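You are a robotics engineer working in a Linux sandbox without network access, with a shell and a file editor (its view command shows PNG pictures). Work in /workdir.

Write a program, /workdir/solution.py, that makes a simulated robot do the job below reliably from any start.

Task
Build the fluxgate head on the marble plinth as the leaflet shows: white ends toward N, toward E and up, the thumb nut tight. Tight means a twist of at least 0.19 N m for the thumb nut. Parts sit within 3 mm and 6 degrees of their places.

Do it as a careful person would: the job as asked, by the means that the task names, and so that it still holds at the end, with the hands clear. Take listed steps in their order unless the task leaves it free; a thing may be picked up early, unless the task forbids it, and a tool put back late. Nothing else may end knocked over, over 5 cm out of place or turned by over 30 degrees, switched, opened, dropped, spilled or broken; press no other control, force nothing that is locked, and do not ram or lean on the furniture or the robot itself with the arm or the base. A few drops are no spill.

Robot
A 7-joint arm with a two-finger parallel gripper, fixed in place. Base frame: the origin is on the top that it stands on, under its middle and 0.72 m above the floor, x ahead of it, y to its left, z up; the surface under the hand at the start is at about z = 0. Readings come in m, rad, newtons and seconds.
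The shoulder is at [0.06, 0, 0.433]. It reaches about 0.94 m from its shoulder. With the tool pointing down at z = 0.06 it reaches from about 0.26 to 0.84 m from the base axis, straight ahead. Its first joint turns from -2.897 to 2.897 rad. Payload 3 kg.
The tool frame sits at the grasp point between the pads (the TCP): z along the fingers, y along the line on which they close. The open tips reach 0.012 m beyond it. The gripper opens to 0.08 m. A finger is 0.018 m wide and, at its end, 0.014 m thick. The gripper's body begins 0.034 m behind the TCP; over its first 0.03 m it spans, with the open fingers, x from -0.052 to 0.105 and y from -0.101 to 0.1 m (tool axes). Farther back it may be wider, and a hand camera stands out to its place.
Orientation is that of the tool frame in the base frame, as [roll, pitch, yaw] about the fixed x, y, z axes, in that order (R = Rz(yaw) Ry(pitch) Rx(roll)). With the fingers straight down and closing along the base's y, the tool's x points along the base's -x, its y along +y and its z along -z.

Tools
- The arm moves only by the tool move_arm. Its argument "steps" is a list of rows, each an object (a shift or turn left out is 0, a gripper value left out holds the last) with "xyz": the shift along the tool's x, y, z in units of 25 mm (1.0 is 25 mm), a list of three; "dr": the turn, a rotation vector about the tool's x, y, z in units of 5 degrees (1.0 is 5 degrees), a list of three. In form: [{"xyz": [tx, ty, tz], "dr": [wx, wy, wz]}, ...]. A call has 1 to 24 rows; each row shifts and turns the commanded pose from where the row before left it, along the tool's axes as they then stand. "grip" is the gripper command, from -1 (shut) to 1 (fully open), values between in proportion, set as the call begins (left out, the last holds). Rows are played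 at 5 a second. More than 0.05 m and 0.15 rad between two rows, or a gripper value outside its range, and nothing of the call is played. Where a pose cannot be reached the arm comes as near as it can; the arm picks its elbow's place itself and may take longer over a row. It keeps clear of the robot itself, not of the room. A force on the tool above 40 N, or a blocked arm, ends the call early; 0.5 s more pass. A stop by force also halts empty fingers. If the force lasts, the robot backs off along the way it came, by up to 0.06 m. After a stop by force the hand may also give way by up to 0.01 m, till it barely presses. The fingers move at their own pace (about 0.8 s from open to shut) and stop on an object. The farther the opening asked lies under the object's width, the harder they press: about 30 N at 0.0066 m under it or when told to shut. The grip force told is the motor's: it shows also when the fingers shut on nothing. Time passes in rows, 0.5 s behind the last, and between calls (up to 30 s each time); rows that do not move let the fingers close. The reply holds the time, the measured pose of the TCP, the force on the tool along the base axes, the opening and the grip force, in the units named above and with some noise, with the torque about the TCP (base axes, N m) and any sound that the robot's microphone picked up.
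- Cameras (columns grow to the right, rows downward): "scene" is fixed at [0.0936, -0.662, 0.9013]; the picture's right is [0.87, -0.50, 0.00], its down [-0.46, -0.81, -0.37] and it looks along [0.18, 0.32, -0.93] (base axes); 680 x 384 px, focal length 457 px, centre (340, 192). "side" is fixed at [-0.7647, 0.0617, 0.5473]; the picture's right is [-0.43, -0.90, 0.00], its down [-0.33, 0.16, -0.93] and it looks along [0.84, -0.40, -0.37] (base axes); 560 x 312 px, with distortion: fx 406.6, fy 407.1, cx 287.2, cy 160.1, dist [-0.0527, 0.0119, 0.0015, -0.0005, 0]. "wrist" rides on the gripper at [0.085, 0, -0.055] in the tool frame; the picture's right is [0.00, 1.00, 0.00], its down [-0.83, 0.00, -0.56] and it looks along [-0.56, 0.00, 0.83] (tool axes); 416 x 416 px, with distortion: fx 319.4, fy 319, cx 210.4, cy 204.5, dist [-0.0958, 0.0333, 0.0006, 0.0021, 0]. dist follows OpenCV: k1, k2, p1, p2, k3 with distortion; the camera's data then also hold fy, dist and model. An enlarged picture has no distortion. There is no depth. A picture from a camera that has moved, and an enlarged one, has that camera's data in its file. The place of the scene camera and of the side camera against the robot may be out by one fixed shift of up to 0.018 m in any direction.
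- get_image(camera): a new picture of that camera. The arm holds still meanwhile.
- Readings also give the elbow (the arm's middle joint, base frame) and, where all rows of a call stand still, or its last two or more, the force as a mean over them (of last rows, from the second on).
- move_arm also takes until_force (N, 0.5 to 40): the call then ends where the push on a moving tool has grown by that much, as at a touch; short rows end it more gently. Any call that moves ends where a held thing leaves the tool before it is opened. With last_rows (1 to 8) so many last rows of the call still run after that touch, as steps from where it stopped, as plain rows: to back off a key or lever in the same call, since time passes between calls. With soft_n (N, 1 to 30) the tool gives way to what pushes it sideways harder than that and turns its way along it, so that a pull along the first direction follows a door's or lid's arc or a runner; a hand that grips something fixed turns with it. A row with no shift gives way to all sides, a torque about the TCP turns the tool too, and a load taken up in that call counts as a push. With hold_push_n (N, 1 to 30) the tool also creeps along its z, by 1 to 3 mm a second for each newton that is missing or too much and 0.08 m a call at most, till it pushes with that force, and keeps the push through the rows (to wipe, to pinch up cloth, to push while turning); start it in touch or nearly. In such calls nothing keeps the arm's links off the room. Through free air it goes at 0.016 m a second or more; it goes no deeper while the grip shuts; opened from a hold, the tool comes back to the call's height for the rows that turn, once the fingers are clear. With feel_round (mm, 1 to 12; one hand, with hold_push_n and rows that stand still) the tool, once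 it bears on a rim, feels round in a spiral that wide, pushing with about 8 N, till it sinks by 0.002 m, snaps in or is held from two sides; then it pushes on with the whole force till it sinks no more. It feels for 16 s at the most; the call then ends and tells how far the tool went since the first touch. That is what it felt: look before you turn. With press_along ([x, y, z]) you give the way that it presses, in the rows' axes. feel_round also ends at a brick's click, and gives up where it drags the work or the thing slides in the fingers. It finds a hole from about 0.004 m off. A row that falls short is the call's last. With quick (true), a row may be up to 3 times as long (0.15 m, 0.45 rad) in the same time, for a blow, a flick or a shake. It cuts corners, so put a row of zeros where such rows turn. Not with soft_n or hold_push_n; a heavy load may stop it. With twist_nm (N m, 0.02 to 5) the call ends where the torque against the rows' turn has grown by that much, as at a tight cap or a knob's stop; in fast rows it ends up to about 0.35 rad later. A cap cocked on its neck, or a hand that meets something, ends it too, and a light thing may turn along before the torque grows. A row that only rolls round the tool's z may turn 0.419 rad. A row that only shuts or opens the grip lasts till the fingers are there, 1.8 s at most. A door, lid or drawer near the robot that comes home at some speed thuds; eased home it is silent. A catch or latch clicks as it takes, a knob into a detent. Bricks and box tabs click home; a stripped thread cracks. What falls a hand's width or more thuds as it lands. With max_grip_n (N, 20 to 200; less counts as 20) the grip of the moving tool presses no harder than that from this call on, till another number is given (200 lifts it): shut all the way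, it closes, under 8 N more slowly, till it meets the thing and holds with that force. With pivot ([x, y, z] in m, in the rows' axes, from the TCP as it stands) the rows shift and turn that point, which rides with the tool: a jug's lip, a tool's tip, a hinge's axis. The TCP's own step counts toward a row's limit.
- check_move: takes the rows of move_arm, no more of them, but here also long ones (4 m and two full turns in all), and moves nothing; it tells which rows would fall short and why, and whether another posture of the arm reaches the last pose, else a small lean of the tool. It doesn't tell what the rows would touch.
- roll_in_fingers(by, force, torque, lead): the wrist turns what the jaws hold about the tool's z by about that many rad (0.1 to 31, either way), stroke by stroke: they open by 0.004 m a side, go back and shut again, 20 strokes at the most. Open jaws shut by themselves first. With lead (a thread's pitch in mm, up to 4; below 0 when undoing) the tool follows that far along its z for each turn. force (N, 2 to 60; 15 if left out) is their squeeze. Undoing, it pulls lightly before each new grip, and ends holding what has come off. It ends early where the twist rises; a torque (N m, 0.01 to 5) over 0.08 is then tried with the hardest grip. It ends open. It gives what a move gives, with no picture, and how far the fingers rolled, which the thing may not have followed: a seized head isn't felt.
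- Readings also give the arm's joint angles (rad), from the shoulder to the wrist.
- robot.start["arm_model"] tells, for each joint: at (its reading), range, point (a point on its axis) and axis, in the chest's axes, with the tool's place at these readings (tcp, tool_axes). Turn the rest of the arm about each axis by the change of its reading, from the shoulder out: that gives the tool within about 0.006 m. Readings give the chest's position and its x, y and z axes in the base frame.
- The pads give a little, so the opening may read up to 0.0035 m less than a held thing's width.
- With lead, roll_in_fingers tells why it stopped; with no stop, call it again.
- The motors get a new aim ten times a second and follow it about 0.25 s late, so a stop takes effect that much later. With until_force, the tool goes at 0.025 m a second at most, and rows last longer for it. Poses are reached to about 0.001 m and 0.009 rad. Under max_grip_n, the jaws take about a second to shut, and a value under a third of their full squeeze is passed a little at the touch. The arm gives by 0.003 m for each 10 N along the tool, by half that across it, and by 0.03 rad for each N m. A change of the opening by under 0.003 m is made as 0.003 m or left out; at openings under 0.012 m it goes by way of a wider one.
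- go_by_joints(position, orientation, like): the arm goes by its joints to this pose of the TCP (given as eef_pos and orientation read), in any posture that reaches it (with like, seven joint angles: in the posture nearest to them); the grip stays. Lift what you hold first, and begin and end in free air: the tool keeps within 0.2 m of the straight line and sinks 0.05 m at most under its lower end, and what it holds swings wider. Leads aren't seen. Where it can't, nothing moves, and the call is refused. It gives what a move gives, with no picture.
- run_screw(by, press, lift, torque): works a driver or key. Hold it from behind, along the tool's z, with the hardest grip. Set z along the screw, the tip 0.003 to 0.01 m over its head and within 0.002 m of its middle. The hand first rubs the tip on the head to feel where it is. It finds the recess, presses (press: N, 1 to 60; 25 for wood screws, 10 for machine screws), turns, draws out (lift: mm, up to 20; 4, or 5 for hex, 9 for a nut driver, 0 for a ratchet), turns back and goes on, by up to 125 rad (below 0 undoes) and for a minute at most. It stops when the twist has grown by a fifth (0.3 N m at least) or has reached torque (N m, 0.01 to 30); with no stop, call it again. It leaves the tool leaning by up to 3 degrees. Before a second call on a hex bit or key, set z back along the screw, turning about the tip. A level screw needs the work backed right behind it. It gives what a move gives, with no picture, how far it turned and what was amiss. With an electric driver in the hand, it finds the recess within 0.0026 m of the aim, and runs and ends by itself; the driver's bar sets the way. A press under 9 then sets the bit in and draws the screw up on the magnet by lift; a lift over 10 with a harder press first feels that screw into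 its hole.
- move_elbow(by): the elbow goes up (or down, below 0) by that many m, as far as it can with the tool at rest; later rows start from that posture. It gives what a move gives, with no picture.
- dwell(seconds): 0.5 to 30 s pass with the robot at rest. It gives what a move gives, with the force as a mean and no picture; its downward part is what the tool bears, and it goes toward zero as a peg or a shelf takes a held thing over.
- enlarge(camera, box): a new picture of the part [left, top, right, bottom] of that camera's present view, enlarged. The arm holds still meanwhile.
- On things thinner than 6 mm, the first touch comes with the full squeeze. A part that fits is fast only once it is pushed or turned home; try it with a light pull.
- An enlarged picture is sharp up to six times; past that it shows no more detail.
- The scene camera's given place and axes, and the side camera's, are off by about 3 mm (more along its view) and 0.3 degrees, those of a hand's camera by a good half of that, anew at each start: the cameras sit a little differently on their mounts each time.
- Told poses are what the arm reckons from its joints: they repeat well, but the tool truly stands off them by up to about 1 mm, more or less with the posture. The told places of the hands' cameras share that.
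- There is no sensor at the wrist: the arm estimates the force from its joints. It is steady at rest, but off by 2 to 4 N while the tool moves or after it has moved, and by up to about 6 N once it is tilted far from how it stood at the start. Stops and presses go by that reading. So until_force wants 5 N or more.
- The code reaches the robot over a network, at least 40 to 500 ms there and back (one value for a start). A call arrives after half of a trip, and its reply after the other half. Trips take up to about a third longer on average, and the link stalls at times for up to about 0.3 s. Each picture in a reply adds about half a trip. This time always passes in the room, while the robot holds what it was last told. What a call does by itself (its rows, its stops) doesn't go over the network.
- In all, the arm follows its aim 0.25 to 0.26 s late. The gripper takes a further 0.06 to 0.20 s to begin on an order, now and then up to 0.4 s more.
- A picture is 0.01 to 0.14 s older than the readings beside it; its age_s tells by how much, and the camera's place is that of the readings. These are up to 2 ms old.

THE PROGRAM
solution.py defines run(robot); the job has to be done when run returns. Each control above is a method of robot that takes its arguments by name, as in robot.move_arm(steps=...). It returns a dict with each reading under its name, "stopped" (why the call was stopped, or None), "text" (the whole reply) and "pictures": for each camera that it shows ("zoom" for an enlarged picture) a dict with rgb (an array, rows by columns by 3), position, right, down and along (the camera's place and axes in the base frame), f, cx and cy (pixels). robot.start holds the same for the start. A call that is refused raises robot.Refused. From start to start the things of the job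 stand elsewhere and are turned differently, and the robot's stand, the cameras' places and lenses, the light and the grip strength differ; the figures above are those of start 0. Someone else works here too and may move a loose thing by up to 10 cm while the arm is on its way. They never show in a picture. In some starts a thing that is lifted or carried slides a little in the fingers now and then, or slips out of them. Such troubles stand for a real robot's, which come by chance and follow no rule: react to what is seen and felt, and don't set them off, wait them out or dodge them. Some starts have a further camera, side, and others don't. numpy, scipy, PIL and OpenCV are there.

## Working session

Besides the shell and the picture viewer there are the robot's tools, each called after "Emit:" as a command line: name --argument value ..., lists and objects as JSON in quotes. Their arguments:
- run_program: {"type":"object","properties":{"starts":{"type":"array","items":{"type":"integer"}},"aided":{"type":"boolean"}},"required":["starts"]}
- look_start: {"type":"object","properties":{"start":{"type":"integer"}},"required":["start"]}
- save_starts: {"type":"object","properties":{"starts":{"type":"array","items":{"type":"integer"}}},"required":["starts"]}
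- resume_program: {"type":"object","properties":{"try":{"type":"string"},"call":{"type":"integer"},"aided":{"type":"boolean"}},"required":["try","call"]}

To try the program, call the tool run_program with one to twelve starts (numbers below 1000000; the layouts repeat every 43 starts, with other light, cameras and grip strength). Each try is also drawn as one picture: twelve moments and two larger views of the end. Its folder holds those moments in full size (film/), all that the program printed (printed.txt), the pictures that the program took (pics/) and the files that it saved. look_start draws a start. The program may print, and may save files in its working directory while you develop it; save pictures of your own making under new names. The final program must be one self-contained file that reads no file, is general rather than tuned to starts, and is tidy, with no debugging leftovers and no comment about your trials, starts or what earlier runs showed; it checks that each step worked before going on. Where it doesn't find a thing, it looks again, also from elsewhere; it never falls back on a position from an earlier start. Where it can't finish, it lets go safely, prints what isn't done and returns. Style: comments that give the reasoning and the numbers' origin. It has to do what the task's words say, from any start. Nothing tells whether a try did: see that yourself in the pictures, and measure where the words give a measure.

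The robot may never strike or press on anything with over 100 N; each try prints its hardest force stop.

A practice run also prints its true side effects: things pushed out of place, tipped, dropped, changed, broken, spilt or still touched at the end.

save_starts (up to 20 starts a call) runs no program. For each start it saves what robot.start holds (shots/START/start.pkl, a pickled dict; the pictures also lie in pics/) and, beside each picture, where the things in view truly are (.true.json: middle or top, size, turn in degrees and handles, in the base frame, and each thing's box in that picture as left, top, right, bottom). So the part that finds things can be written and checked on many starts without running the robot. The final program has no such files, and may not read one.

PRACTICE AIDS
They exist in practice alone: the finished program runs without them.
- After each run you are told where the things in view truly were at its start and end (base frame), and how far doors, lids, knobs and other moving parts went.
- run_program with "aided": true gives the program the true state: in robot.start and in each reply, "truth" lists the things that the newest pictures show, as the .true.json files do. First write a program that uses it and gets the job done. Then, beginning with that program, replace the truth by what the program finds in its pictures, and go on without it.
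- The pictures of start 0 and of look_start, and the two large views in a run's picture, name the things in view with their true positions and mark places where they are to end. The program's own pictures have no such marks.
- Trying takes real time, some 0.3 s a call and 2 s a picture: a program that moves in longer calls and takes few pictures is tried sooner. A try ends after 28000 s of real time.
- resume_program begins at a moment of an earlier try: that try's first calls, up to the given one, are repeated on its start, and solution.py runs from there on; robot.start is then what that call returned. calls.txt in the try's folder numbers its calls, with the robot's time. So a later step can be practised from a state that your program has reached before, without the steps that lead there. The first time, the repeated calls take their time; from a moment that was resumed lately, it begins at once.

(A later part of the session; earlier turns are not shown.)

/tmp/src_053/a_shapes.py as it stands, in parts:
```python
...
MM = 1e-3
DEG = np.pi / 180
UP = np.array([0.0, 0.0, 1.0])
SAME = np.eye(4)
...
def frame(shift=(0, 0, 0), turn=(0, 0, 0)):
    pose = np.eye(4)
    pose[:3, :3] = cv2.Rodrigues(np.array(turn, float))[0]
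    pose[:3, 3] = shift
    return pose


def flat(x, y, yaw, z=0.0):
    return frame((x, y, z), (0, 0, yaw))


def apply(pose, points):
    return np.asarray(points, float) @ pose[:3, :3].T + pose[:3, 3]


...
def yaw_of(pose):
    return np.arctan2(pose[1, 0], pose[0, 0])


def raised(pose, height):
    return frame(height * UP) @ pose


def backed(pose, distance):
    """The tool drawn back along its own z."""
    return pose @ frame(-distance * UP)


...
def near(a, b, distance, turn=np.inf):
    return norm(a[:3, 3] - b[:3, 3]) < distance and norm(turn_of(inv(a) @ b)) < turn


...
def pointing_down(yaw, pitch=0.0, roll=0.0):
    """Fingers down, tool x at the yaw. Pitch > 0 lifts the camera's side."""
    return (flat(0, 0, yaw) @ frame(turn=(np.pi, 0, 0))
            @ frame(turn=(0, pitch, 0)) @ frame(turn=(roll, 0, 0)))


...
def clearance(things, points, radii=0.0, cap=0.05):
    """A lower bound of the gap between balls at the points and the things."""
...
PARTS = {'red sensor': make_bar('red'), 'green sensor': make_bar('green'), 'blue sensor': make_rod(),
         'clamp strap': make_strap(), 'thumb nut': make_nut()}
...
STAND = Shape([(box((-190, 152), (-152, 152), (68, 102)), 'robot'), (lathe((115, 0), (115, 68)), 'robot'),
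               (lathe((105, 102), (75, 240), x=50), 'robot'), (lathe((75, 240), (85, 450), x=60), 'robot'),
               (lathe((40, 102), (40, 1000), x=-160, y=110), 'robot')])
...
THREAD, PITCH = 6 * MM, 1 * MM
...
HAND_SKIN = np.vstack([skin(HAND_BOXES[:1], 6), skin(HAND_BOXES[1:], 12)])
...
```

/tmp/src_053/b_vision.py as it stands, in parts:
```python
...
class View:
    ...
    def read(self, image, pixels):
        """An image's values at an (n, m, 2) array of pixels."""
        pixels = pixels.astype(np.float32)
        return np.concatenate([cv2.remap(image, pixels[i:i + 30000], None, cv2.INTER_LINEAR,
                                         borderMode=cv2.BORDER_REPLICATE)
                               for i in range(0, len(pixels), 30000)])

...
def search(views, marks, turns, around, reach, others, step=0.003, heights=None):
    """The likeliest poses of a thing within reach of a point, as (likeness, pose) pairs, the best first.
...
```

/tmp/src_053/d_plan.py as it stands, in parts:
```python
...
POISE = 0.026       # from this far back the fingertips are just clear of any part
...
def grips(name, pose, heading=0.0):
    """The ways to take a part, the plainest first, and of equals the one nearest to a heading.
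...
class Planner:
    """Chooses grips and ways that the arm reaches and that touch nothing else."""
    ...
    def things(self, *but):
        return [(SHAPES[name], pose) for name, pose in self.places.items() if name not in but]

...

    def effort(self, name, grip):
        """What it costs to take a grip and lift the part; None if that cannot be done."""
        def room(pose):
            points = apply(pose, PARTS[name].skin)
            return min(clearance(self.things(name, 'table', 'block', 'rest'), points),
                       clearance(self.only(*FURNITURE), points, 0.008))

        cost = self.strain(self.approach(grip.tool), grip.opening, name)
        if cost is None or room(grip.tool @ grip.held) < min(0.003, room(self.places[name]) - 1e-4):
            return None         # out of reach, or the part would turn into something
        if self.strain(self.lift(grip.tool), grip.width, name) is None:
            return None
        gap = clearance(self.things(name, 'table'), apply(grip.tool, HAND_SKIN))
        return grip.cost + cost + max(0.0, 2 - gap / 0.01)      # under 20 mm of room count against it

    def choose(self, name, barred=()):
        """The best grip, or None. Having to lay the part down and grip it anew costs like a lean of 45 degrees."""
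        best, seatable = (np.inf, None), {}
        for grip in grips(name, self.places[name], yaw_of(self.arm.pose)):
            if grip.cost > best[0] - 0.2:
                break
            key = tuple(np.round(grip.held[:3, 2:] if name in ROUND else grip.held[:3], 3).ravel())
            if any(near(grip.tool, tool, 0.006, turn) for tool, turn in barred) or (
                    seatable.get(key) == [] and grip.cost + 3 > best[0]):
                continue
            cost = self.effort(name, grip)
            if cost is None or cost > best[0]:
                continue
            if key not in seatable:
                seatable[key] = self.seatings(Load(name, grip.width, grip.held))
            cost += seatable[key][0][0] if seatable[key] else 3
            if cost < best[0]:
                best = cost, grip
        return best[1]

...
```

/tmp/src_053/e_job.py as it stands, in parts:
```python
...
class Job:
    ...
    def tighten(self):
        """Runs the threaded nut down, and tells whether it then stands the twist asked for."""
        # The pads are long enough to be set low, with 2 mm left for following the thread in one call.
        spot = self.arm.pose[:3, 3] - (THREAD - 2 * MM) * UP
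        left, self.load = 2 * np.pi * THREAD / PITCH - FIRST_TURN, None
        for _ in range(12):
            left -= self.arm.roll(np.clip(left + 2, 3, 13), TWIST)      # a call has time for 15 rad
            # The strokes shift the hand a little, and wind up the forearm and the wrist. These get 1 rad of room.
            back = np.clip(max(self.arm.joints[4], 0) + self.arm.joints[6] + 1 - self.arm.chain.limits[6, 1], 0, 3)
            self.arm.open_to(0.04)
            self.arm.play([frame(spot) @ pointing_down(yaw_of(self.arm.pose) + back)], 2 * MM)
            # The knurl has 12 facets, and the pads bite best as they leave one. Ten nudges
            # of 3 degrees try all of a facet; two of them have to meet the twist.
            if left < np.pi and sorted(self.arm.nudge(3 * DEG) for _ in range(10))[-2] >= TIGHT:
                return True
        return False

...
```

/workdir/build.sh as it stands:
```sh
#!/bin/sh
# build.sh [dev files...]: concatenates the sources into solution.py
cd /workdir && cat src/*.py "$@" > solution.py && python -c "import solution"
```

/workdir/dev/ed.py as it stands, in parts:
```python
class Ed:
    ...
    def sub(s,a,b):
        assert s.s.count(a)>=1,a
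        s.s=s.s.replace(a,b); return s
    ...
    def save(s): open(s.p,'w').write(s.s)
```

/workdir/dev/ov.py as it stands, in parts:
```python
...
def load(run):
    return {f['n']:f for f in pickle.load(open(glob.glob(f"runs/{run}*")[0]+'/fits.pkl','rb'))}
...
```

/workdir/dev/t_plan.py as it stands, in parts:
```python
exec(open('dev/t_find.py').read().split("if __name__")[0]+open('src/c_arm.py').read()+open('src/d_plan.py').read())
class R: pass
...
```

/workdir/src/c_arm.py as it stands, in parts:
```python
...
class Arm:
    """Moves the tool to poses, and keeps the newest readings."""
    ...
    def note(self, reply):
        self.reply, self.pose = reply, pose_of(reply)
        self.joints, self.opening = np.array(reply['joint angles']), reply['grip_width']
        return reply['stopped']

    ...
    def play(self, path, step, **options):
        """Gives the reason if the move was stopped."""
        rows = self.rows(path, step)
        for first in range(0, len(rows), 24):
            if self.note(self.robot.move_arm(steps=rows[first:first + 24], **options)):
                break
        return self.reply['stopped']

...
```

Emit:
run_program --starts '[181,189,301,304,306,312,313,316,320,323,327,329]'

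```text
start 181: the program ran to its end; ended at 716 s after 303 calls; force stops 0; side effects: none; picture: runs/053_start181/film.png
truly, at the start (base frame, m): marble plinth middle [0.27, -0.275, 0.05], turned -123.0 degrees; fluxgate sensor middle [0.131, -0.178, 0.008], turned -36.0 degrees; fluxgate sensor middle [0.011, -0.238, 0.008], turned -125.0 degrees; fluxgate sensor middle [0.461, -0.321, 0.043], turned -39.0 degrees; clamp strap middle [0.374, -0.491, 0.019], turned 44.0 degrees; thumb nut middle [0.248, -0.11, 0.007], turned 87.0 degrees; strap rest middle [0.372, -0.492, 0.007], turned 44.0 degrees; sensor block middle [0.461, -0.321, 0.01], turned -39.0 degrees
truly, at the end (base frame, m): marble plinth middle [0.32, -0.358, 0.05], turned -122.0 degrees; fluxgate sensor middle [0.32, -0.358, 0.052], turned -32.0 degrees; fluxgate sensor middle [0.32, -0.358, 0.069], turned -122.0 degrees; fluxgate sensor middle [0.331, -0.405, 0.082], turned -58.0 degrees; clamp strap middle [0.321, -0.361, 0.082], turned -77.0 degrees; thumb nut middle [0.309, -0.311, 0.093], turned 44.0 degrees; sensor block middle [0.461, -0.321, 0.01], turned -39.0 degrees; strap rest middle [0.372, -0.492, 0.007], turned 46.0 degrees; leaflet middle [0.477, -0.106, 0.133], turned -41.0 degrees
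set_aside ===   real 198s
Once more: the fingers met something on the way to the red sensor.
examine === red sensor True real 276s
set_aside ===   real 769s
The head is built and the thumb nut is tight.
real 1387s
elbow gap 0.163 at (706.8, [-0.37, 0.47, -0.33, 2.58, 0.93, 0.18, 0.51])

start 189: the program ran to its end; ended at 518 s after 223 calls; force stops 0; side effects: none; picture: runs/053_start189/film.png
truly, at the start (base frame, m): marble plinth middle [0.244, -0.273, 0.05], turned -77.0 degrees; fluxgate sensor middle [0.016, -0.248, 0.008], turned 78.0 degrees; fluxgate sensor middle [0.131, -0.372, 0.008], turned -38.0 degrees; fluxgate sensor middle [0.363, -0.412, 0.043], turned -34.0 degrees; clamp strap middle [0.437, -0.339, 0.019], turned 43.0 degrees; thumb nut middle [0.3, -0.46, 0.007], turned 125.0 degrees; sensor block middle [0.363, -0.412, 0.01], turned -34.0 degrees; strap rest middle [0.435, -0.341, 0.007], turned 43.0 degrees
truly, at the end (base frame, m): marble plinth middle [0.244, -0.268, 0.05], turned -81.0 degrees; fluxgate sensor middle [0.244, -0.268, 0.052], turned 9.0 degrees; fluxgate sensor middle [0.244, -0.268, 0.069], turned -80.0 degrees; fluxgate sensor middle [0.283, -0.296, 0.082], turned -41.0 degrees; clamp strap middle [0.246, -0.269, 0.082], turned -35.0 degrees; thumb nut middle [0.205, -0.24, 0.093], turned 114.0 degrees; sensor block middle [0.363, -0.412, 0.01], turned -34.0 degrees; strap rest middle [0.435, -0.341, 0.007], turned 43.0 degrees; leaflet middle [0.48, -0.105, 0.133], turned -38.0 degrees
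The head is built and the thumb nut is tight.
real 1128s
elbow gap 0.153 at (456.7, [-0.27, 0.43, -0.41, 2.77, 1.71, 0.17, -0.44])

start 301: the program ran to its end; ended at 896 s after 407 calls; force stops 0; side effects: none; picture: runs/053_start301/film.png
truly, at the start (base frame, m): marble plinth middle [0.201, -0.457, 0.05], turned -46.0 degrees; fluxgate sensor middle [0.073, -0.234, 0.008], turned 84.0 degrees; fluxgate sensor middle [0.283, -0.294, 0.008], turned 44.0 degrees; fluxgate sensor middle [0.381, -0.425, 0.043], turned -34.0 degrees; clamp strap middle [0.404, -0.504, 0.019], turned 27.0 degrees; thumb nut middle [0.163, -0.201, 0.007], turned 93.0 degrees
truly, at the end (base frame, m): marble plinth middle [0.201, -0.457, 0.05], turned -46.0 degrees; fluxgate sensor middle [0.2, -0.457, 0.052], turned 44.0 degrees; fluxgate sensor middle [0.2, -0.457, 0.069], turned -47.0 degrees; fluxgate sensor middle [0.249, -0.458, 0.082], turned -51.0 degrees; clamp strap middle [0.203, -0.458, 0.082], turned -1.0 degrees; thumb nut middle [0.153, -0.456, 0.093], turned 63.0 degrees; sensor block middle [0.381, -0.425, 0.01], turned -34.0 degrees; strap rest middle [0.403, -0.505, 0.007], turned 28.0 degrees; leaflet middle [0.496, -0.236, 0.133], turned -66.0 degrees
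Once more: the hand did not get through: stopped in row 4: the held thing left the tool; the commanded pose is now the m
examine === red sensor True real 165s
Once more: the hand did not get through: stopped in row 5: the held thing left the tool; the commanded pose is now the m
examine === clamp strap True real 535s
set_aside ===   real 753s
Once more: the thumb nut has moved.
examine === thumb nut True real 847s
Once more: the hand did not get through: stopped in row 4: the held thing left the tool; the commanded pose is now the m
examine === thumb nut True real 933s
examine === thumb nut True real 1068s
set_aside ===   real 1068s
The head is built and the thumb nut is tight.
real 1732s
elbow gap 0.101 at (595.4, [0.08, 0.67, -0.73, 2.53, 0.95, -0.09, 0.39])

start 304: the program ran to its end; ended at 822 s after 396 calls; force stops 0; side effects: none; picture: runs/053_start304/film.png
truly, at the start (base frame, m): marble plinth middle [0.585, -0.056, 0.05], turned -18.0 degrees; fluxgate sensor middle [0.498, 0.151, 0.008], turned 52.0 degrees; fluxgate sensor middle [0.339, 0.108, 0.008], turned -60.0 degrees; fluxgate sensor middle [0.768, 0.178, 0.043], turned -6.0 degrees; clamp strap middle [0.894, 0.077, 0.019], turned 108.0 degrees; thumb nut middle [0.632, 0.126, 0.007], turned 68.0 degrees
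truly, at the end (base frame, m): marble plinth middle [0.585, -0.056, 0.05], turned -18.0 degrees; fluxgate sensor middle [0.585, -0.057, 0.052], turned 72.0 degrees; fluxgate sensor middle [0.585, -0.056, 0.069], turned -18.0 degrees; fluxgate sensor middle [0.628, -0.035, 0.082], turned -21.0 degrees; clamp strap middle [0.587, -0.056, 0.082], turned 27.0 degrees; thumb nut middle [0.542, -0.078, 0.093], turned 44.0 degrees; sensor block middle [0.768, 0.179, 0.01], turned -6.0 degrees; strap rest middle [0.893, 0.074, 0.007], turned 112.0 degrees
Once more: the hand did not get through: stopped in row 3: the held thing left the tool; the commanded pose is now the m
examine === red sensor True real 154s
Once more: the hand did not get through: stopped in row 3: the held thing left the tool; the commanded pose is now the m
examine === red sensor True real 244s
Once more: the hand did not get through: stopped in row 1: the held thing left the tool; the commanded pose is now the m
examine === red sensor True real 334s
Once more: the green sensor does not sit square in the fingers.
examine === green sensor True real 485s
Once more: the hand did not get through: stopped in row 2: the held thing left the tool; the commanded pose is now the m
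examine === blue sensor True real 625s
The head is built and the thumb nut is tight.
real 1640s
elbow gap 0.332 at (303.9, [0.46, 0.73, -0.02, 2.59, -0.04, -0.18, -1.85])

start 306: the program ran to its end; ended at 842 s after 349 calls; force stops 0; side effects: none; picture: runs/053_start306/film.png
truly, at the start (base frame, m): marble plinth middle [0.438, 0.507, 0.05], turned 151.0 degrees; fluxgate sensor middle [0.264, 0.394, 0.008], turned 142.0 degrees; fluxgate sensor middle [0.139, 0.475, 0.008], turned 166.0 degrees; fluxgate sensor middle [0.269, 0.567, 0.043], turned 39.0 degrees; clamp strap middle [0.414, 0.739, 0.019], turned 111.0 degrees; thumb nut middle [0.293, 0.465, 0.007], turned 0.0 degrees; sensor block middle [0.269, 0.567, 0.01], turned 39.0 degrees
truly, at the end (base frame, m): marble plinth middle [0.438, 0.505, 0.05], turned 150.0 degrees; fluxgate sensor middle [0.438, 0.505, 0.052], turned -120.0 degrees; fluxgate sensor middle [0.438, 0.506, 0.069], turned 150.0 degrees; fluxgate sensor middle [0.392, 0.493, 0.082], turned 24.0 degrees; clamp strap middle [0.437, 0.505, 0.082], turned -165.0 degrees; thumb nut middle [0.485, 0.518, 0.093], turned 37.0 degrees; sensor block middle [0.269, 0.567, 0.01], turned 39.0 degrees; strap rest middle [0.414, 0.737, 0.007], turned 111.0 degrees
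Once more: the hand did not get through: stopped in row 5: the held thing left the tool; the commanded pose is now the m
examine === thumb nut True real 602s
Once more: the thumb nut has moved.
examine === thumb nut True real 675s
examine === thumb nut True real 823s
set_aside ===   real 823s
Once more: the hand did not get through: stopped in row 5: the held thing left the tool; the commanded pose is now the m
examine === thumb nut True real 922s
The head is built and the thumb nut is tight.
real 1636s
elbow gap 0.357 at (119.6, [1.4, 0.79, 0.0, 2.28, -0.01, 0.08, -1.48])

start 312: the program ran to its end; ended at 468 s after 221 calls; force stops 0; side effects: none; picture: runs/053_start312/film.png
truly, at the start (base frame, m): marble plinth middle [0.569, 0.142, 0.05], turned -82.0 degrees; fluxgate sensor middle [0.499, -0.037, 0.008], turned -171.0 degrees; fluxgate sensor middle [0.355, 0.0, 0.008], turned -67.0 degrees; fluxgate sensor middle [0.765, 0.06, 0.043], turned 25.0 degrees; clamp strap middle [0.82, 0.187, 0.019], turned 60.0 degrees; thumb nut middle [0.632, -0.072, 0.007], turned 0.0 degrees
truly, at the end (base frame, m): marble plinth middle [0.569, 0.143, 0.05], turned -83.0 degrees; fluxgate sensor middle [0.569, 0.142, 0.052], turned 8.0 degrees; fluxgate sensor middle [0.569, 0.143, 0.069], turned -83.0 degrees; fluxgate sensor middle [0.607, 0.114, 0.082], turned 33.0 degrees; clamp strap middle [0.571, 0.141, 0.082], turned -38.0 degrees; thumb nut middle [0.531, 0.172, 0.093], turned 0.0 degrees; leaflet middle [0.522, 0.374, 0.133], turned 1.0 degrees; sensor block middle [0.765, 0.06, 0.01], turned 25.0 degrees; strap rest middle [0.819, 0.185, 0.007], turned 60.0 degrees
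The head is built and the thumb nut is tight.
real 961s
elbow gap 0.231 at (309.9, [0.81, 0.59, -0.37, 2.3, 0.64, 0.34, 1.98])

start 313: the program ran to its end; ended at 576 s after 246 calls; force stops 0; side effects: none; picture: runs/053_start313/film.png
truly, at the start (base frame, m): marble plinth middle [0.376, 0.406, 0.05], turned -77.0 degrees; fluxgate sensor middle [0.236, 0.329, 0.008], turned 158.0 degrees; fluxgate sensor middle [0.329, 0.148, 0.008], turned -158.0 degrees; fluxgate sensor middle [0.536, 0.477, 0.043], turned 43.0 degrees; clamp strap middle [0.652, 0.455, 0.019], turned 146.0 degrees; thumb nut middle [0.595, 0.596, 0.007], turned 162.0 degrees
truly, at the end (base frame, m): marble plinth middle [0.375, 0.406, 0.05], turned -77.0 degrees; fluxgate sensor middle [0.376, 0.406, 0.052], turned 13.0 degrees; fluxgate sensor middle [0.376, 0.406, 0.069], turned -77.0 degrees; fluxgate sensor middle [0.416, 0.381, 0.082], turned 41.0 degrees; clamp strap middle [0.378, 0.405, 0.082], turned -32.0 degrees; thumb nut middle [0.335, 0.431, 0.093], turned -65.0 degrees; leaflet middle [0.185, 0.549, 0.133], turned 34.0 degrees; sensor block middle [0.536, 0.477, 0.01], turned 43.0 degrees; strap rest middle [0.654, 0.454, 0.007], turned 146.0 degrees
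set_aside ===   real 532s
The head is built and the thumb nut is tight.
real 1126s
elbow gap 0.270 at (355.6, [1.26, 0.57, -0.2, 2.29, 0.36, 0.32, -0.07])

start 316: the program ran to its end; ended at 520 s after 224 calls; force stops 0; side effects: none; picture: runs/053_start316/film.png
truly, at the start (base frame, m): marble plinth middle [0.458, 0.008, 0.05], turned -142.0 degrees; fluxgate sensor middle [0.512, 0.152, 0.008], turned 169.0 degrees; fluxgate sensor middle [0.342, 0.249, 0.008], turned 176.0 degrees; fluxgate sensor middle [0.614, 0.134, 0.043], turned -18.0 degrees; clamp strap middle [0.751, 0.17, 0.019], turned 111.0 degrees; thumb nut middle [0.469, 0.214, 0.007], turned -84.0 degrees; leaflet middle [0.505, 0.415, 0.133], turned -5.0 degrees
truly, at the end (base frame, m): marble plinth middle [0.458, 0.009, 0.05], turned -142.0 degrees; fluxgate sensor middle [0.458, 0.008, 0.052], turned -52.0 degrees; fluxgate sensor middle [0.458, 0.008, 0.069], turned -142.0 degrees; fluxgate sensor middle [0.452, -0.039, 0.082], turned -40.0 degrees; clamp strap middle [0.458, 0.006, 0.082], turned -97.0 degrees; thumb nut middle [0.464, 0.056, 0.093], turned -99.0 degrees; sensor block middle [0.614, 0.134, 0.01], turned -18.0 degrees; strap rest middle [0.752, 0.168, 0.007], turned 111.0 degrees; leaflet middle [0.505, 0.415, 0.133], turned -5.0 degrees
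The head is built and the thumb nut is tight.
real 1042s
elbow gap 0.273 at (116.7, [0.73, 0.73, -0.01, 2.58, -0.03, -0.18, 0.82])

start 320: the program ran to its end; ended at 498 s after 219 calls; force stops 0; side effects: none; picture: runs/053_start320/film.png
truly, at the start (base frame, m): marble plinth middle [0.359, -0.261, 0.05], turned -33.0 degrees; fluxgate sensor middle [0.22, -0.47, 0.008], turned -16.0 degrees; fluxgate sensor middle [0.207, -0.396, 0.008], turned 153.0 degrees; fluxgate sensor middle [0.481, -0.365, 0.043], turned -9.0 degrees; clamp strap middle [0.573, -0.401, 0.019], turned 34.0 degrees; thumb nut middle [0.49, -0.473, 0.007], turned 130.0 degrees; leaflet middle [0.402, -0.027, 0.133], turned -29.0 degrees; sensor block middle [0.481, -0.365, 0.01], turned -9.0 degrees; strap rest middle [0.572, -0.402, 0.007], turned 34.0 degrees
truly, at the end (base frame, m): marble plinth middle [0.359, -0.26, 0.05], turned -33.0 degrees; fluxgate sensor middle [0.36, -0.261, 0.052], turned 57.0 degrees; fluxgate sensor middle [0.359, -0.26, 0.069], turned -33.0 degrees; fluxgate sensor middle [0.406, -0.25, 0.082], turned -13.0 degrees; clamp strap middle [0.361, -0.26, 0.082], turned 12.0 degrees; thumb nut middle [0.312, -0.27, 0.093], turned 147.0 degrees; sensor block middle [0.481, -0.365, 0.01], turned -9.0 degrees; leaflet middle [0.402, -0.027, 0.133], turned -29.0 degrees; strap rest middle [0.572, -0.402, 0.007], turned 34.0 degrees
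The head is built and the thumb nut is tight.
real 967s
elbow gap 0.155 at (493.5, [-0.03, 0.18, -0.67, 2.79, 0.47, 0.24, 0.65])

start 323: the program ran to its end; ended at 542 s after 227 calls; force stops 0; side effects: none; picture: runs/053_start323/film.png
truly, at the start (base frame, m): marble plinth middle [0.453, 0.139, 0.05], turned -89.0 degrees; fluxgate sensor middle [0.563, 0.32, 0.008], turned -51.0 degrees; fluxgate sensor middle [0.315, 0.164, 0.008], turned 119.0 degrees; fluxgate sensor middle [0.453, 0.287, 0.043], turned -9.0 degrees; clamp strap middle [0.687, 0.333, 0.019], turned 63.0 degrees; thumb nut middle [0.767, 0.238, 0.007], turned 4.0 degrees; sensor block middle [0.453, 0.287, 0.01], turned -9.0 degrees; leaflet middle [0.469, 0.518, 0.133], turned 7.0 degrees; strap rest middle [0.686, 0.331, 0.007], turned 63.0 degrees
truly, at the end (base frame, m): marble plinth middle [0.452, 0.139, 0.05], turned -89.0 degrees; fluxgate sensor middle [0.453, 0.139, 0.052], turned 1.0 degrees; fluxgate sensor middle [0.452, 0.139, 0.069], turned -89.0 degrees; fluxgate sensor middle [0.487, 0.106, 0.082], turned -41.0 degrees; clamp strap middle [0.454, 0.138, 0.082], turned -44.0 degrees; thumb nut middle [0.418, 0.172, 0.093], turned -5.0 degrees; sensor block middle [0.453, 0.287, 0.01], turned -9.0 degrees; leaflet middle [0.469, 0.518, 0.133], turned 7.0 degrees; strap rest middle [0.686, 0.331, 0.007], turned 63.0 degrees
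The head is built and the thumb nut is tight.
real 1087s
elbow gap 0.300 at (122.0, [0.86, 0.72, -0.09, 2.48, 2.08, 0.18, -0.23])

start 327: the program ran to its end; ended at 611 s after 245 calls; force stops 0; side effects: none; picture: runs/053_start327/film.png
truly, at the start (base frame, m): marble plinth middle [0.522, 0.42, 0.05], turned 167.0 degrees; fluxgate sensor middle [0.264, 0.317, 0.008], turned 121.0 degrees; fluxgate sensor middle [0.358, 0.521, 0.008], turned 16.0 degrees; fluxgate sensor middle [0.449, 0.575, 0.043], turned 37.0 degrees; clamp strap middle [0.625, 0.555, 0.019], turned 152.0 degrees; thumb nut middle [0.544, 0.651, 0.007], turned -37.0 degrees; leaflet middle [0.142, 0.601, 0.133], turned 29.0 degrees; sensor block middle [0.449, 0.575, 0.01], turned 37.0 degrees
truly, at the end (base frame, m): marble plinth middle [0.522, 0.42, 0.05], turned 167.0 degrees; fluxgate sensor middle [0.523, 0.42, 0.052], turned -102.0 degrees; fluxgate sensor middle [0.523, 0.42, 0.069], turned 167.0 degrees; fluxgate sensor middle [0.482, 0.394, 0.082], turned 24.0 degrees; clamp strap middle [0.521, 0.419, 0.082], turned -148.0 degrees; thumb nut middle [0.563, 0.446, 0.093], turned -27.0 degrees; strap rest middle [0.627, 0.554, 0.007], turned 153.0 degrees; sensor block middle [0.449, 0.575, 0.01], turned 37.0 degrees
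set_aside ===   real 593s
The head is built and the thumb nut is tight.
real 1245s
elbow gap 0.344 at (56.1, [1.22, 0.68, 0.01, 2.47, 1.25, -0.0, 1.0])

start 329: the program ran to its end; ended at 1799 s after 598 calls; force stops 0; side effects: none; picture: runs/053_start329/film.png
truly, at the start (base frame, m): marble plinth middle [0.423, 0.32, 0.05], turned -108.0 degrees; fluxgate sensor middle [0.221, 0.228, 0.008], turned -133.0 degrees; fluxgate sensor middle [0.279, 0.433, 0.008], turned 179.0 degrees; fluxgate sensor middle [0.364, 0.484, 0.043], turned 12.0 degrees; clamp strap middle [0.54, 0.436, 0.019], turned 137.0 degrees; thumb nut middle [0.188, 0.293, 0.007], turned 49.0 degrees; sensor block middle [0.364, 0.484, 0.01], turned 12.0 degrees; leaflet middle [0.109, 0.559, 0.133], turned 37.0 degrees; strap rest middle [0.541, 0.434, 0.007], turned 137.0 degrees
truly, at the end (base frame, m): marble plinth middle [0.423, 0.32, 0.05], turned -108.0 degrees; fluxgate sensor middle [0.423, 0.321, 0.052], turned -18.0 degrees; fluxgate sensor middle [0.423, 0.32, 0.069], turned -108.0 degrees; fluxgate sensor middle [0.445, 0.278, 0.082], turned -21.0 degrees; clamp strap middle [0.423, 0.318, 0.082], turned -63.0 degrees; thumb nut middle [0.401, 0.363, 0.093], turned 17.0 degrees; sensor block middle [0.364, 0.484, 0.01], turned 12.0 degrees; strap rest middle [0.541, 0.434, 0.007], turned 137.0 degrees; leaflet middle [0.109, 0.559, 0.133], turned 37.0 degrees
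Once more: the red sensor has moved.
examine === red sensor True real 143s
Once more: the hand cannot get at the red sensor.
Once more: the hand cannot get at the red sensor.
Once more: the hand cannot get at the red sensor.
Once more: the hand cannot get at the red sensor.
Once more: the hand cannot get at the red sensor.
set_aside ===   real 2305s
Once more: the hand did not get through: stopped in row 3: the held thing left the tool; the commanded pose is now the m
examine === green sensor True real 2497s
The head is built and the thumb nut is tight.
real 3142s
elbow gap 0.246 at (287.3, [1.84, 0.48, -0.36, 2.73, 1.81, 0.17, -0.77])
```

```bash
cd /workdir; for s in 181 189; do echo == $s; grep "plinth share\|^install\|^tighten" runs/053_start$s/trace.txt | awk '{ if ($1 ~ /fit#/) print $1,$4,$5,$6,$9; else print $1,$3,$4 }' | tr '\n' ';' | cut -c1-1300; echo; done; grep -B1 "^roll\|^feel_round" runs/053_start189/trace.txt | cut -c1-130; echo; grep -v "^      q" runs/053_start329/trace.txt | awk '/examine === red/{f=1} f' | head -22 | cut -c1-150; grep -c "can_follow False" runs/053_start329/trace.txt
```

```text
== 181
fit#1 0.82 [284.4, -267.6, -122.5;fit#2 0.83 [284.4, -267.7, -122.5;fit#3 0.91 [269.7, -276.5, -122.3;fit#4 0.90 [269.8, -275.6, -122.2;fit#5 0.82 [284.4, -267.7, -122.5;fit#13 0.86 [320.4, -359.0, -121.9;fit#35 0.87 [320.4, -359.6, -121.5;fit#37 0.78 [320.2, -359.4, -121.5;fit#38 0.85 [320.3, -359.5, -121.5;install red sensor;fit#45 0.87 [320.9, -359.3, -121.5;fit#47 0.83 [320.9, -359.2, -121.5;fit#48 0.83 [320.7, -359.1, -121.5;install green sensor;fit#54 0.87 [320.7, -359.6, -121.5;fit#56 0.84 [320.7, -359.3, -121.5;fit#57 0.88 [320.8, -359.5, -121.5;install blue sensor;fit#66 0.88 [319.9, -359.1, -121.6;fit#68 0.83 [319.8, -358.6, -121.5;fit#69 0.83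 [320.3, -359.0, -121.5;install clamp strap;fit#89 0.89 [321.0, -359.3, -121.4;fit#92 0.87 [321.1, -359.3, -121.4;install thumb nut;tighten True real;fit#93 0.89 [320.1, -357.7, -121.7;

== 189
fit#1 0.90 [243.0, -269.0, -77.0;fit#2 0.88 [243.0, -269.1, -77.0;fit#3 0.88 [244.2, -273.4, -77.0;fit#4 0.82 [244.2, -273.2, -77.0;fit#5 0.89 [243.0, -269.1, -77.0;fit#11 0.82 [244.4, -273.1, -77.0;fit#13 0.79 [244.4, -273.2, -76.9;fit#14 0.86 [244.6, -273.1, -76.9;install red sensor;fit#31 0.78 [244.0, -273.4, -77.0;fit#43 0.75 [243.9, -273.0, -77.0;fit#44 0.74 [244.0, -273.3, -77.0;install green sensor;fit#50 0.82 [244.2, -273.5, -77.1;fit#52 0.75 [244.2, -273.2, -77.0;fit#53 0.82 [244.4, -273.4, -77.0;install blue sensor;fit#59 0.87 [243.9, -273.2, -77.0;fit#61 0.83 [243.7, -273.1, -76.9;fit#62 0.85 [244.1, -273.1, -77.0;install clamp strap;fit#74 0.84 [244.0, -273.0, -77.0;fit#77 0.77 [244.0, -273.0, -76.9;install thumb nut;tighten True real;fit#78 0.68 [243.7, -268.3, -80.5;

      q [-0.95, 0.37, 0.02, 2.75, 0.03, -0.01, 0.38] elbowgap 0.252
feel_round t=179.2 [283.1, -300.7, 111.7] yaw 103.1 tilt 1.6 F=[1.9, 2.9, 0.2] w=0.0159 stopped in row 5: it sank and bears again,
--
      q [-1.01, 0.43, 0.03, 2.85, 0.03, -0.16, -0.46] elbowgap 0.267
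feel_round t=233.0 [242.6, -271.1, 89.3] yaw 148.1 tilt 1.4 F=[-1.5, 1.6, 2.3] w=0.0252 stopped in row 5: the force on the tool ch
--
      q [-1.22, 0.39, 0.41, 2.9, 0.96, -0.21, 0.71] elbowgap 0.272
roll by 13.0 rolled 13.003 strokes 6 t=346.1 [203.9, -242.1, 104.8] yaw 37.1 tilt 1.2 F=[-0.4, 2.3, 0.9] w=0.0385 
--
      q [-0.44, 0.4, -0.25, 2.76, 1.71, 0.09, -0.04] elbowgap 0.176
roll by 13.0 rolled 13.003 strokes 6 t=404.0 [203.0, -242.2, 102.2] yaw 46.0 tilt 0.2 F=[-0.2, 2.0, -0.9] w=0.0385 
--
      q [-0.27, 0.43, -0.41, 2.77, 1.71, 0.17, -0.44] elbowgap 0.153
roll by 12.2 rolled 10.402 strokes 6 t=456.7 [202.8, -241.9, 101.3] yaw 70.1 tilt 0.2 F=[-0.6, 3.1, -0.6] w=0.0387 the twist at th

examine === red sensor True real 143s
find === red sensor True real 143s
choose red sensor cost 0.0 [169.9, 227.2, 14.0] yaw 47.3 tilt 0.0 x 0 o 0.028
swing dq 0.04 q [0.7, 0.2, 0.4, 2.8, -0.4, 0.2, -2.6] t=90.0 [216.9, 325.2, 160.4] yaw 47.4 tilt 0.2 F=[-1.3, 0.1, -0.7] w=0.0801 
swing dq 0.02 q [0.4, 0.5, 0.4, 2.7, -1.8, 0.2, -1.4] t=93.4 [182.5, 253.3, 88.7] yaw 47.3 tilt 0.3 F=[-0.8, 0.0, -1.2] w=0.0801 
can_follow False
choose red sensor cost 0.4 [169.9, 227.2, 14.9] yaw 47.3 tilt 6.0 x 0 o 0.028
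can_follow False
choose red sensor cost 1.0 [169.9, 227.2, 14.0] yaw 57.3 tilt 0.0 x 0 o 0.031
can_follow False
choose red sensor cost 0.4 [169.9, 227.2, 14.9] yaw 47.3 tilt 6.0 x 0 o 0.028
can_follow False
choose red sensor cost 1.2 [178.0, 236.0, 14.8] yaw 47.3 tilt 6.0 x -12 o 0.028
can_follow False
choose red sensor cost 1.0 [169.9, 227.2, 14.0] yaw 37.3 tilt 0.0 x 0 o 0.031
can_follow False
choose red sensor cost 1.2 [161.7, 218.4, 14.9] yaw 47.3 tilt 6.0 x 12 o 0.028
can_follow False
choose red sensor cost 1.4 [169.9, 227.2, 14.9] yaw 57.3 tilt 6.0 x 0 o 0.031
play err [-0.4, -0.1, 0.6] t=121.3 [217.2, 325.7, 160.6] yaw 47.4 tilt 0.1 F=[-0.7, 0.3, -1.1] w=0.0801 
swing dq 0.03 q [0.6, 0.1, 0.4, 2.8, -0.2, 0.3, -2.9] t=123.0 [209.2, 303.8, 159.9] yaw 57.2 tilt 6.0 F=[-0.9, 0.6, -0.7] w=0.0801 
swing dq 0.00 q [0.3, 0.5, 0.4, 2.8, -1.5, 0.2, -1.9] t=126.3 [174.2, 233.8, 89.7] yaw 57.1 tilt 6.0 F=[-0.4, 0.4, -1.6] w=0.0801 
62
```

```bash
cd /workdir && awk '/fit#77/{f=1} f' runs/053_start189/trace.txt | grep -v "^open_to 0.040" | awk '/^      q/{q=$0; next} {print substr($0,1,125) (($1=="play"||$1=="roll")? substr(q,6,52):"")}' | head -42; echo; grep -v "^      q" runs/053_start329/trace.txt | grep -B1 -A14 "can_follow True" | head -18 | cut -c1-150
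```

```text
   fit#77 plinth share 0.77 [244.0, -273.0, -0.2] yaw -76.9 tilt 0.0 d [-0.0, 0.0, -0.2]
play err [0.3, 0.5, 0.6] t=285.5 [204.7, -247.7, 118.7] yaw 147.4 tilt 0.6 F=[-0.4, 2.6, 0.4] w=0.0244  q [-1.09, 0.27, 0.14, 2.99, 0.32, -0.13, -0.7] elbo
play err [-0.8, 0.2, 4.4] t=288.1 [203.6, -248.0, 107.5] yaw 147.4 tilt 0.1 F=[-1.5, 3.4, -1.1] w=0.0244 stopped in row 10: t q [-1.12, 0.33, 0.15, 2.97, 0.3, -0.16, -0.7] elbow
lower === True h 0.4
play err [-0.4, -0.1, -0.2] t=291.9 [203.2, -248.1, 107.3] yaw 61.4 tilt 0.5 F=[-4.8, 5.7, 7.6] w=0.0247  q [-1.19, 0.36, 0.37, 2.9, 0.94, -0.17, 0.29] elbow
play err [0.0, 0.0, -5.0] t=293.1 [203.2, -248.1, 107.3] yaw 61.4 tilt 0.5 F=[-0.8, 1.7, 0.8] w=0.0247 stopped in row 3: the  q [-1.2, 0.37, 0.38, 2.9, 0.94, -0.18, 0.29] elbowg
thread === True
seat ===   real 596s
install === thumb nut  real 596s
roll by 13.0 rolled 13.003 strokes 6 t=346.1 [203.9, -242.1, 104.8] yaw 37.1 tilt 1.2 F=[-0.4, 2.3, 0.9] w=0.0385  q [-1.22, 0.39, 0.41, 2.9, 0.96, -0.21, 0.71] elbow
play err [0.4, -0.3, 0.4] t=349.3 [203.6, -248.4, 103.7] yaw 71.5 tilt 0.0 F=[-0.6, 2.3, -2.4] w=0.0385  q [-1.2, 0.37, 0.31, 2.93, 0.67, -0.18, 0.32] elbow
roll by 13.0 rolled 13.003 strokes 6 t=404.0 [203.0, -242.2, 102.2] yaw 46.0 tilt 0.2 F=[-0.2, 2.0, -0.9] w=0.0385  q [-0.44, 0.4, -0.25, 2.76, 1.71, 0.09, -0.04] elbo
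play err [0.2, -0.1, 0.1] t=407.3 [203.4, -248.2, 103.4] yaw 79.9 tilt 0.0 F=[-1.1, 4.8, -1.4] w=0.0385  q [-0.4, 0.4, -0.3, 2.76, 1.65, 0.12, -0.58] elbowg
roll by 12.2 rolled 10.402 strokes 6 t=456.7 [202.8, -241.9, 101.3] yaw 70.1 tilt 0.2 F=[-0.6, 3.1, -0.6] w=0.0387 the twist  q [-0.27, 0.43, -0.41, 2.77, 1.71, 0.17, -0.44] elb
play err [0.1, -0.3, 0.6] t=459.6 [203.3, -248.4, 103.9] yaw 81.1 tilt 0.2 F=[-1.8, 2.8, 0.7] w=0.0387  q [-0.26, 0.42, -0.43, 2.77, 1.67, 0.18, -0.61] elb
open_to 0.037 f=0.0 t=464.8 [201.6, -248.0, 103.9] yaw 78.2 tilt 0.1 F=[-2.0, 2.9, -0.7] w=0.0369 
nudge 0.07 
open_to 0.037 f=0.1 t=469.8 [201.1, -248.2, 103.8] yaw 75.1 tilt 0.3 F=[0.0, 1.4, -0.8] w=0.0367 
nudge 0.08 
open_to 0.037 f=0.0 t=474.9 [200.9, -248.0, 103.3] yaw 72.2 tilt 0.1 F=[0.8, 1.6, 0.8] w=0.0364 
nudge 0.22 
open_to 0.036 f=0.1 t=480.3 [200.9, -247.6, 103.3] yaw 69.4 tilt 0.3 F=[0.2, 2.5, 0.9] w=0.0364 
nudge 0.22 
open_to 0.037 f=0.1 t=485.5 [200.5, -247.7, 103.2] yaw 66.5 tilt 0.3 F=[-0.3, 3.3, 1.0] w=0.0367 
nudge 0.36 
open_to 0.037 f=0.0 t=490.5 [199.7, -248.1, 103.2] yaw 63.6 tilt 0.1 F=[-0.4, 2.6, 0.8] w=0.0367 
nudge 0.34 
open_to 0.037 f=0.1 t=495.5 [199.6, -247.9, 103.1] yaw 60.5 tilt 0.4 F=[-0.6, 2.4, -1.7] w=0.0369 
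nudge 0.27 
open_to 0.037 f=0.1 t=500.6 [199.8, -247.2, 103.1] yaw 57.5 tilt 0.1 F=[-1.4, 1.4, 0.4] w=0.0369 
nudge 0.23 
open_to 0.037 f=0.0 t=506.0 [199.0, -247.4, 102.9] yaw 54.2 tilt 0.3 F=[0.3, 2.3, 0.0] w=0.0367 
nudge 0.17 
open_to 0.036 f=0.1 t=511.1 [198.2, -247.6, 103.0] yaw 51.4 tilt 0.3 F=[0.5, 1.8, -0.5] w=0.0364 
nudge 0.15 
tighten ===  True real 1116s
play err [4.4, -0.6, 0.6] t=513.1 [218.5, -276.5, 170.6] yaw 51.0 tilt 0.1 F=[0.2, 3.1, -0.4] w=0.0364  q [0.17, 0.11, -1.06, 2.94, 0.54, 0.18, 0.82] elbow
   fit#78 plinth share 0.68 [243.7, -268.3, -0.5] yaw -80.5 tilt 0.0 d [-0.4, 4.7, -0.5]
   fit#79 thumb nut share 0.88 [204.3, -239.9, 86.0] yaw -80.4 tilt 2.0 d [-0.3, 0.4, 0.2]
seems_home === thumb nut True real 1123s
play err [0.6, -0.3, -0.5] t=517.5 [243.3, -319.0, 199.5] yaw 51.0 tilt 0.1 F=[-1.3, 2.6, 0.3] w=0.0364  q [0.39, 0.08, -1.38, 2.82, 0.24, 0.31, 1.03] elbow
The head is built and the thumb nut is tight.

choose red sensor cost 0.0 [221.4, 227.6, 13.4] yaw 47.2 tilt 0.0 x -0 o 0.028
can_follow True
open_to 0.028 f=0.1 t=49.6 [223.1, 228.8, 88.5] yaw 46.4 tilt 0.1 F=[-0.6, 2.1, -1.0] w=0.0285 
play err [0.4, -0.3, -0.5] t=52.2 [221.8, 227.3, 38.9] yaw 46.8 tilt 0.1 F=[-1.8, 0.6, 0.2] w=0.0285 
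candidates red sensor 0.72@[192, 252, 8]
   fit#8 red sensor share 0.05 [222.3, 227.6, 7.8] yaw -131.3 tilt 0.0 d [1.0, 0.0, -0.0]
   fit#9 red sensor share 0.12 [193.3, 250.5, 8.0] yaw -136.9 tilt 0.0 d [1.3, -1.9, 0.0]
match red sensor None
candidates red sensor 0.72@[193, 252, 8] 0.60@[200, 286, 8]
   fit#10 red sensor share 0.07 [221.6, 226.2, 7.9] yaw -131.3 tilt 0.0 d [0.2, -1.4, 0.0]
   fit#11 red sensor share 0.14 [192.7, 249.7, 8.0] yaw -137.3 tilt 0.0 d [0.0, -1.8, 0.0]
match red sensor None
play err [0.2, 0.2, 1.0] t=54.9 [222.5, 229.2, 89.4] yaw 47.3 tilt 0.1 F=[-2.2, 0.6, -0.6] w=0.0285 
!! pick: the red sensor has moved
Once more: the red sensor has moved.
play err [0.2, -0.6, -0.1] t=57.6 [268.3, 294.1, 159.9] yaw 47.5 tilt 0.3 F=[-1.4, 1.3, -0.7] w=0.0285 
--
swing dq 0.04 q [1.0, 0.4, 0.0, 2.7, 0.2, 0.5, -3.1] t=1241.9 [198.3, 258.0, 84.2] yaw 46.8 tilt 24.2 F=[-1.0, -0.2, -0.1] w=0.0801 
```

```bash
cd /workdir && python - <<'EOF'
import glob,re,numpy as np
rows=[]
for f in sorted(glob.glob('runs/047*/trace.txt')+glob.glob('runs/05[013]*/trace.txt')):
    L=[l for l in open(f).read().split('\n') if not l.startswith('      q')]
    R=[i for i,l in enumerate(L) if l.startswith('roll by')]
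    if not R: continue
    P=lambda l: np.array(eval(re.search(r't=[\d.]+ (\[.*?\])',l)[1]))
    spot=P([l for l in L[:R[0]] if l.startswith('play')][-1]); end=P(L[R[-1]])
    last=P([l for l in L if l.startswith('open_to 0.03')][-1])
    nut=np.array(eval(re.search(r'\[.*?\]',[l for l in L if 'fit#' in l and 'nut' in l][-1])[0]))
    rows.append([np.linalg.norm((a-b)[:2]) for a,b in ((spot,nut),(end,nut),(spot,end))]+[max(np.linalg.norm((P(L[i])-spot)[:2]) for i in R)])
rows=np.array(rows); print(len(rows)); print(np.percentile(rows,[50,90,97,100],axis=0).round(1))
EOF
grep " 93.4 s" runs/053_start329/calls.txt
cat > /tmp/x_chk.py <<'EOF'

def run(robot):
    arm = Arm.__new__(Arm); arm.robot = robot; arm.note({'stopped': None, **robot.start})
    pose = flat(.1699, .2272, -132.7 * DEG, .008); n = 0; res = []; why = {}
    for g in grips('red sensor', pose):
        gap = clearance([(STAND, SAME)], apply(g.tool, HAND_SKIN))
        if abs(yaw_of(g.tool) - 47 * DEG) > 0.4 or gap < 0.003: continue
        n += 1
        if n > 130: break
        r = robot.check_move(steps=arm.rows([backed(g.tool, POISE), g.tool, raised(g.tool, .02)], 0.03)[:24])
        up = min(clearance([(STAND, SAME)], apply(p, HAND_SKIN)) for p in (backed(g.tool, POISE), g.tool, raised(g.tool, .02)))
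        bad = bool(r.get('would fall short')); res.append((round(up * 1e3), bad))
        if bad and len(why) < 2: why[n] = r['text'][:500]
    print(why); print('ok', sorted(a for a, b in res if not b)); print('bad', sorted(a for a, b in res if b))
EOF
./build.sh /tmp/x_chk.py
```

```text
43
[[0.9 0.6 0.5 0.7]
 [1.6 1.3 1.5 1.7]
 [2.  2.3 3.5 3.5]
 [8.3 2.8 6.2 6.2]]
50 93.4 s go_by_joints
```

Emit:
resume_program --try "053_start329" --call 50

```text
start 329: the program ran to its end; ended at 102 s after 130 calls; force stops 0; side effects: none; picture: runs/054_start329/film.png
truly, at the start (base frame, m): marble plinth middle [0.423, 0.32, 0.05], turned -108.0 degrees; fluxgate sensor middle [0.221, 0.228, 0.008], turned -133.0 degrees; fluxgate sensor middle [0.279, 0.433, 0.008], turned 179.0 degrees; fluxgate sensor middle [0.364, 0.484, 0.043], turned 12.0 degrees; clamp strap middle [0.54, 0.436, 0.019], turned 137.0 degrees; thumb nut middle [0.188, 0.293, 0.007], turned 49.0 degrees; sensor block middle [0.364, 0.484, 0.01], turned 12.0 degrees; leaflet middle [0.109, 0.559, 0.133], turned 37.0 degrees; strap rest middle [0.541, 0.434, 0.007], turned 137.0 degrees
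truly, at the end (base frame, m): marble plinth middle [0.423, 0.32, 0.05], turned -108.0 degrees; fluxgate sensor middle [0.169, 0.228, 0.008], turned -133.0 degrees; fluxgate sensor middle [0.279, 0.433, 0.008], turned 179.0 degrees; fluxgate sensor middle [0.364, 0.484, 0.043], turned 12.0 degrees; clamp strap middle [0.54, 0.436, 0.019], turned 137.0 degrees; thumb nut middle [0.188, 0.293, 0.007], turned 49.0 degrees; sensor block middle [0.364, 0.484, 0.01], turned 12.0 degrees; leaflet middle [0.109, 0.559, 0.133], turned 37.0 degrees; strap rest middle [0.541, 0.434, 0.007], turned 137.0 degrees
{1: "would fall short: row 2, 3 (row 2: the arm would meet the robot's body; short by 0.023 m and 0.0 rad; no clear posture reaches the last pose from here; it does with the tool turned by [-0.384, 0.349, 0.0] rad about the base axes)", 2: "would fall short: row 2, 3 (row 2: the arm would meet the robot's body; short by 0.018 m and 0.035 rad; no clear posture reaches the last pose from here; it does with the tool turned by [-0.384, 0.349, 0.0] rad about the base axes)"}
ok [45, 47, 47, 48, 48, 48, 48, 48, 50, 50, 50, 50, 50, 50, 50]
bad [2, 2, 3, 5, 5, 5, 5, 6, 6, 6, 6, 7, 7, 7, 8, 9, 9, 9, 9, 10, 10, 11, 11, 11, 12, 12, 12, 13, 13, 13, 13, 13, 13, 13, 14, 14, 15, 15, 15, 15, 15, 15, 15, 16, 16, 16, 17, 18, 18, 19, 19, 19, 19, 19, 20, 20, 20, 20, 20, 21, 21, 21, 21, 22, 22, 23, 23, 23, 23, 24, 24, 24, 24, 25, 25, 25, 27, 27, 27, 27, 28, 28, 28, 28, 29, 29, 29, 29, 30, 31, 31, 31, 31, 32, 32, 33, 33, 33, 34, 35, 36, 36, 37, 38, 38, 39, 39, 39, 40, 41, 41, 41, 44, 44, 48]
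```

```bash
cd /workdir && grep -c "can_follow False" runs/0[3-5]*/trace.txt | grep -v ":0" | tr '\n' ' '; cat > /tmp/t_gap2.py <<'EOF'
exec(open('dev/scn.py').read().split("def scene")[0])
for run,s in (('050',182),('050',174),('050',181),('050',193),('050',178),('050',189),('050',202),('053',301),('051',50),('051',90)):
    r=R(); r.start=pickle.load(open(f'shots/146/start.pkl','rb')); arm=Arm(r)
    F=pickle.load(open(f'runs/{run}_start{s}/fits.pkl','rb')); out=[]
    for name in PARTS:
        f=next((f for f in F if f['name']==name and f['result'][1]>.6),None)
        if f is None or norm(f['result'][0][:2,3])>.34: continue
        pl={'table':SAME,**dict(f['others'])}; pl['wall']=pl['leaflet']; pl[name]=f['result'][0]
        g=Planner(arm,pl).choose(name)
        if g: out.append((name[:5],(g.tool[:2,3]*1e3).round().tolist(),round(yaw_of(g.tool)/DEG),round(np.arccos(-g.tool[2,2])/DEG),round(1e3*clearance([(STAND,SAME)],apply(g.tool,HAND_SKIN),cap=.1))))
    print(s,out)
EOF
python /tmp/t_gap2.py
```

```text
runs/053_start329/trace.txt:62 182 [('red s', [212.0, -93.0], 8, 6, 10), ('green', [141.0, -254.0], 57, 12, 24)]
174 [('red s', [34.0, -207.0], -63, 24, 8)]
181 [('red s', [164.0, -202.0], -35, 0, 5), ('green', [4.0, -248.0], -124, 0, 21), ('thumb', [248.0, -111.0], -135, 12, 16)]
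193 [('green', [269.0, -63.0], 0, 6, 69)]
178 [('green', [274.0, -30.0], -137, 12, 44)]
189 [('red s', [16.0, -248.0], -102, 0, 41)]
202 [('red s', [127.0, -230.0], 60, 0, 5)]
301 [('red s', [73.0, -234.0], -95, 0, 29), ('thumb', [163.0, -201.0], -30, 0, 7)]
50 [('thumb', [228.0, -140.0], 0, 12, 33)]
90 [('red s', [213.0, -122.0], 2, 6, 13), ('green', [96.0, -228.0], -79, 0, 21), ('thumb', [301.0, -138.0], -135, 0, 62)]
```

```bash
cd /workdir && python - <<'EOF'
import sys; sys.path.insert(0,'dev')
from ed import Ed
Ed('src/e_job.py').sub("        spot = self.arm.pose[:3, 3] - (THREAD - 2 * MM) * UP\n","        height = self.arm.pose[2, 3] - (THREAD - 2 * MM)\n").sub(
"# The strokes shift the hand a little, and wind up","# The strokes tilt the hand a little, and wind up").sub(
'''            self.arm.play([frame(spot) @ pointing_down(yaw_of(self.arm.pose) + back)], 2 * MM)
''','''            square = frame((*self.arm.pose[:2, 3], height)) @ pointing_down(yaw_of(self.arm.pose) + back)
            self.arm.play([square], 2 * MM)
''').save()
Ed('src/d_plan.py').sub("def effort(self, name, grip):","def effort(self, name, grip, failures):").sub(
'''        gap = clearance(self.things(name, 'table'), apply(grip.tool, HAND_SKIN))
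        return grip.cost + cost + max(0.0, 2 - gap / 0.01)      # under 20 mm of room count against it
''','''        # Under 20 mm of room count against it. After each failed grip more room is wanted, and it counts for more.
        gap = clearance(self.things(name, 'table'), apply(grip.tool, HAND_SKIN))
        return grip.cost + cost + (1 + failures) * max(0.0, 2 + failures - gap / 0.01)
''').sub('''        best, seatable = (np.inf, None), {}
''','''        best, seatable = (np.inf, None), {}
        failures = min(sum(near(self.places[name], tool, PARTS[name].radius + 0.01) for tool, _ in barred), 3)
''').sub("cost = self.effort(name, grip)","cost = self.effort(name, grip, failures)").save()
EOF
cat > /tmp/t_329.py <<'EOF'
exec(open('dev/scn.py').read().split("def scene")[0])
r=R(); r.start=pickle.load(open(f'shots/146/start.pkl','rb')); arm=Arm(r)
F=pickle.load(open(f'runs/053_start329/fits.pkl','rb')); name='red sensor'
f=next(f for f in F if f['name']==name and f['result'][1]>.6 and f['result'][0][0,3]<.18)
pl={'table':SAME,**dict(f['others'])}; pl['wall']=pl['leaflet']; pl[name]=f['result'][0]; barred=[]
for k in range(7):
    t=time.time(); g=Planner(arm,pl).choose(name,barred); barred.append((g.tool,4*DEG))
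    print((g.tool[:2,3]*1e3).round().tolist(),round(yaw_of(g.tool)/DEG),round(np.arccos(-g.tool[2,2])/DEG),round(1e3*clearance([(STAND,SAME)],apply(g.tool,HAND_SKIN),cap=.1)),round(time.time()-t))
EOF
python /tmp/t_329.py; awk 'length>120' src/*.py
```

```text
[170.0, 227.0] 47 0 20 1
[170.0, 227.0] 47 6 28 3
[169.0, 228.0] 47 10 33 35
[184.0, 244.0] 47 10 35 64
[170.0, 227.0] 47 12 31 65
[185.0, 243.0] 47 0 35 67
[177.0, 237.0] 47 8 36 62
```

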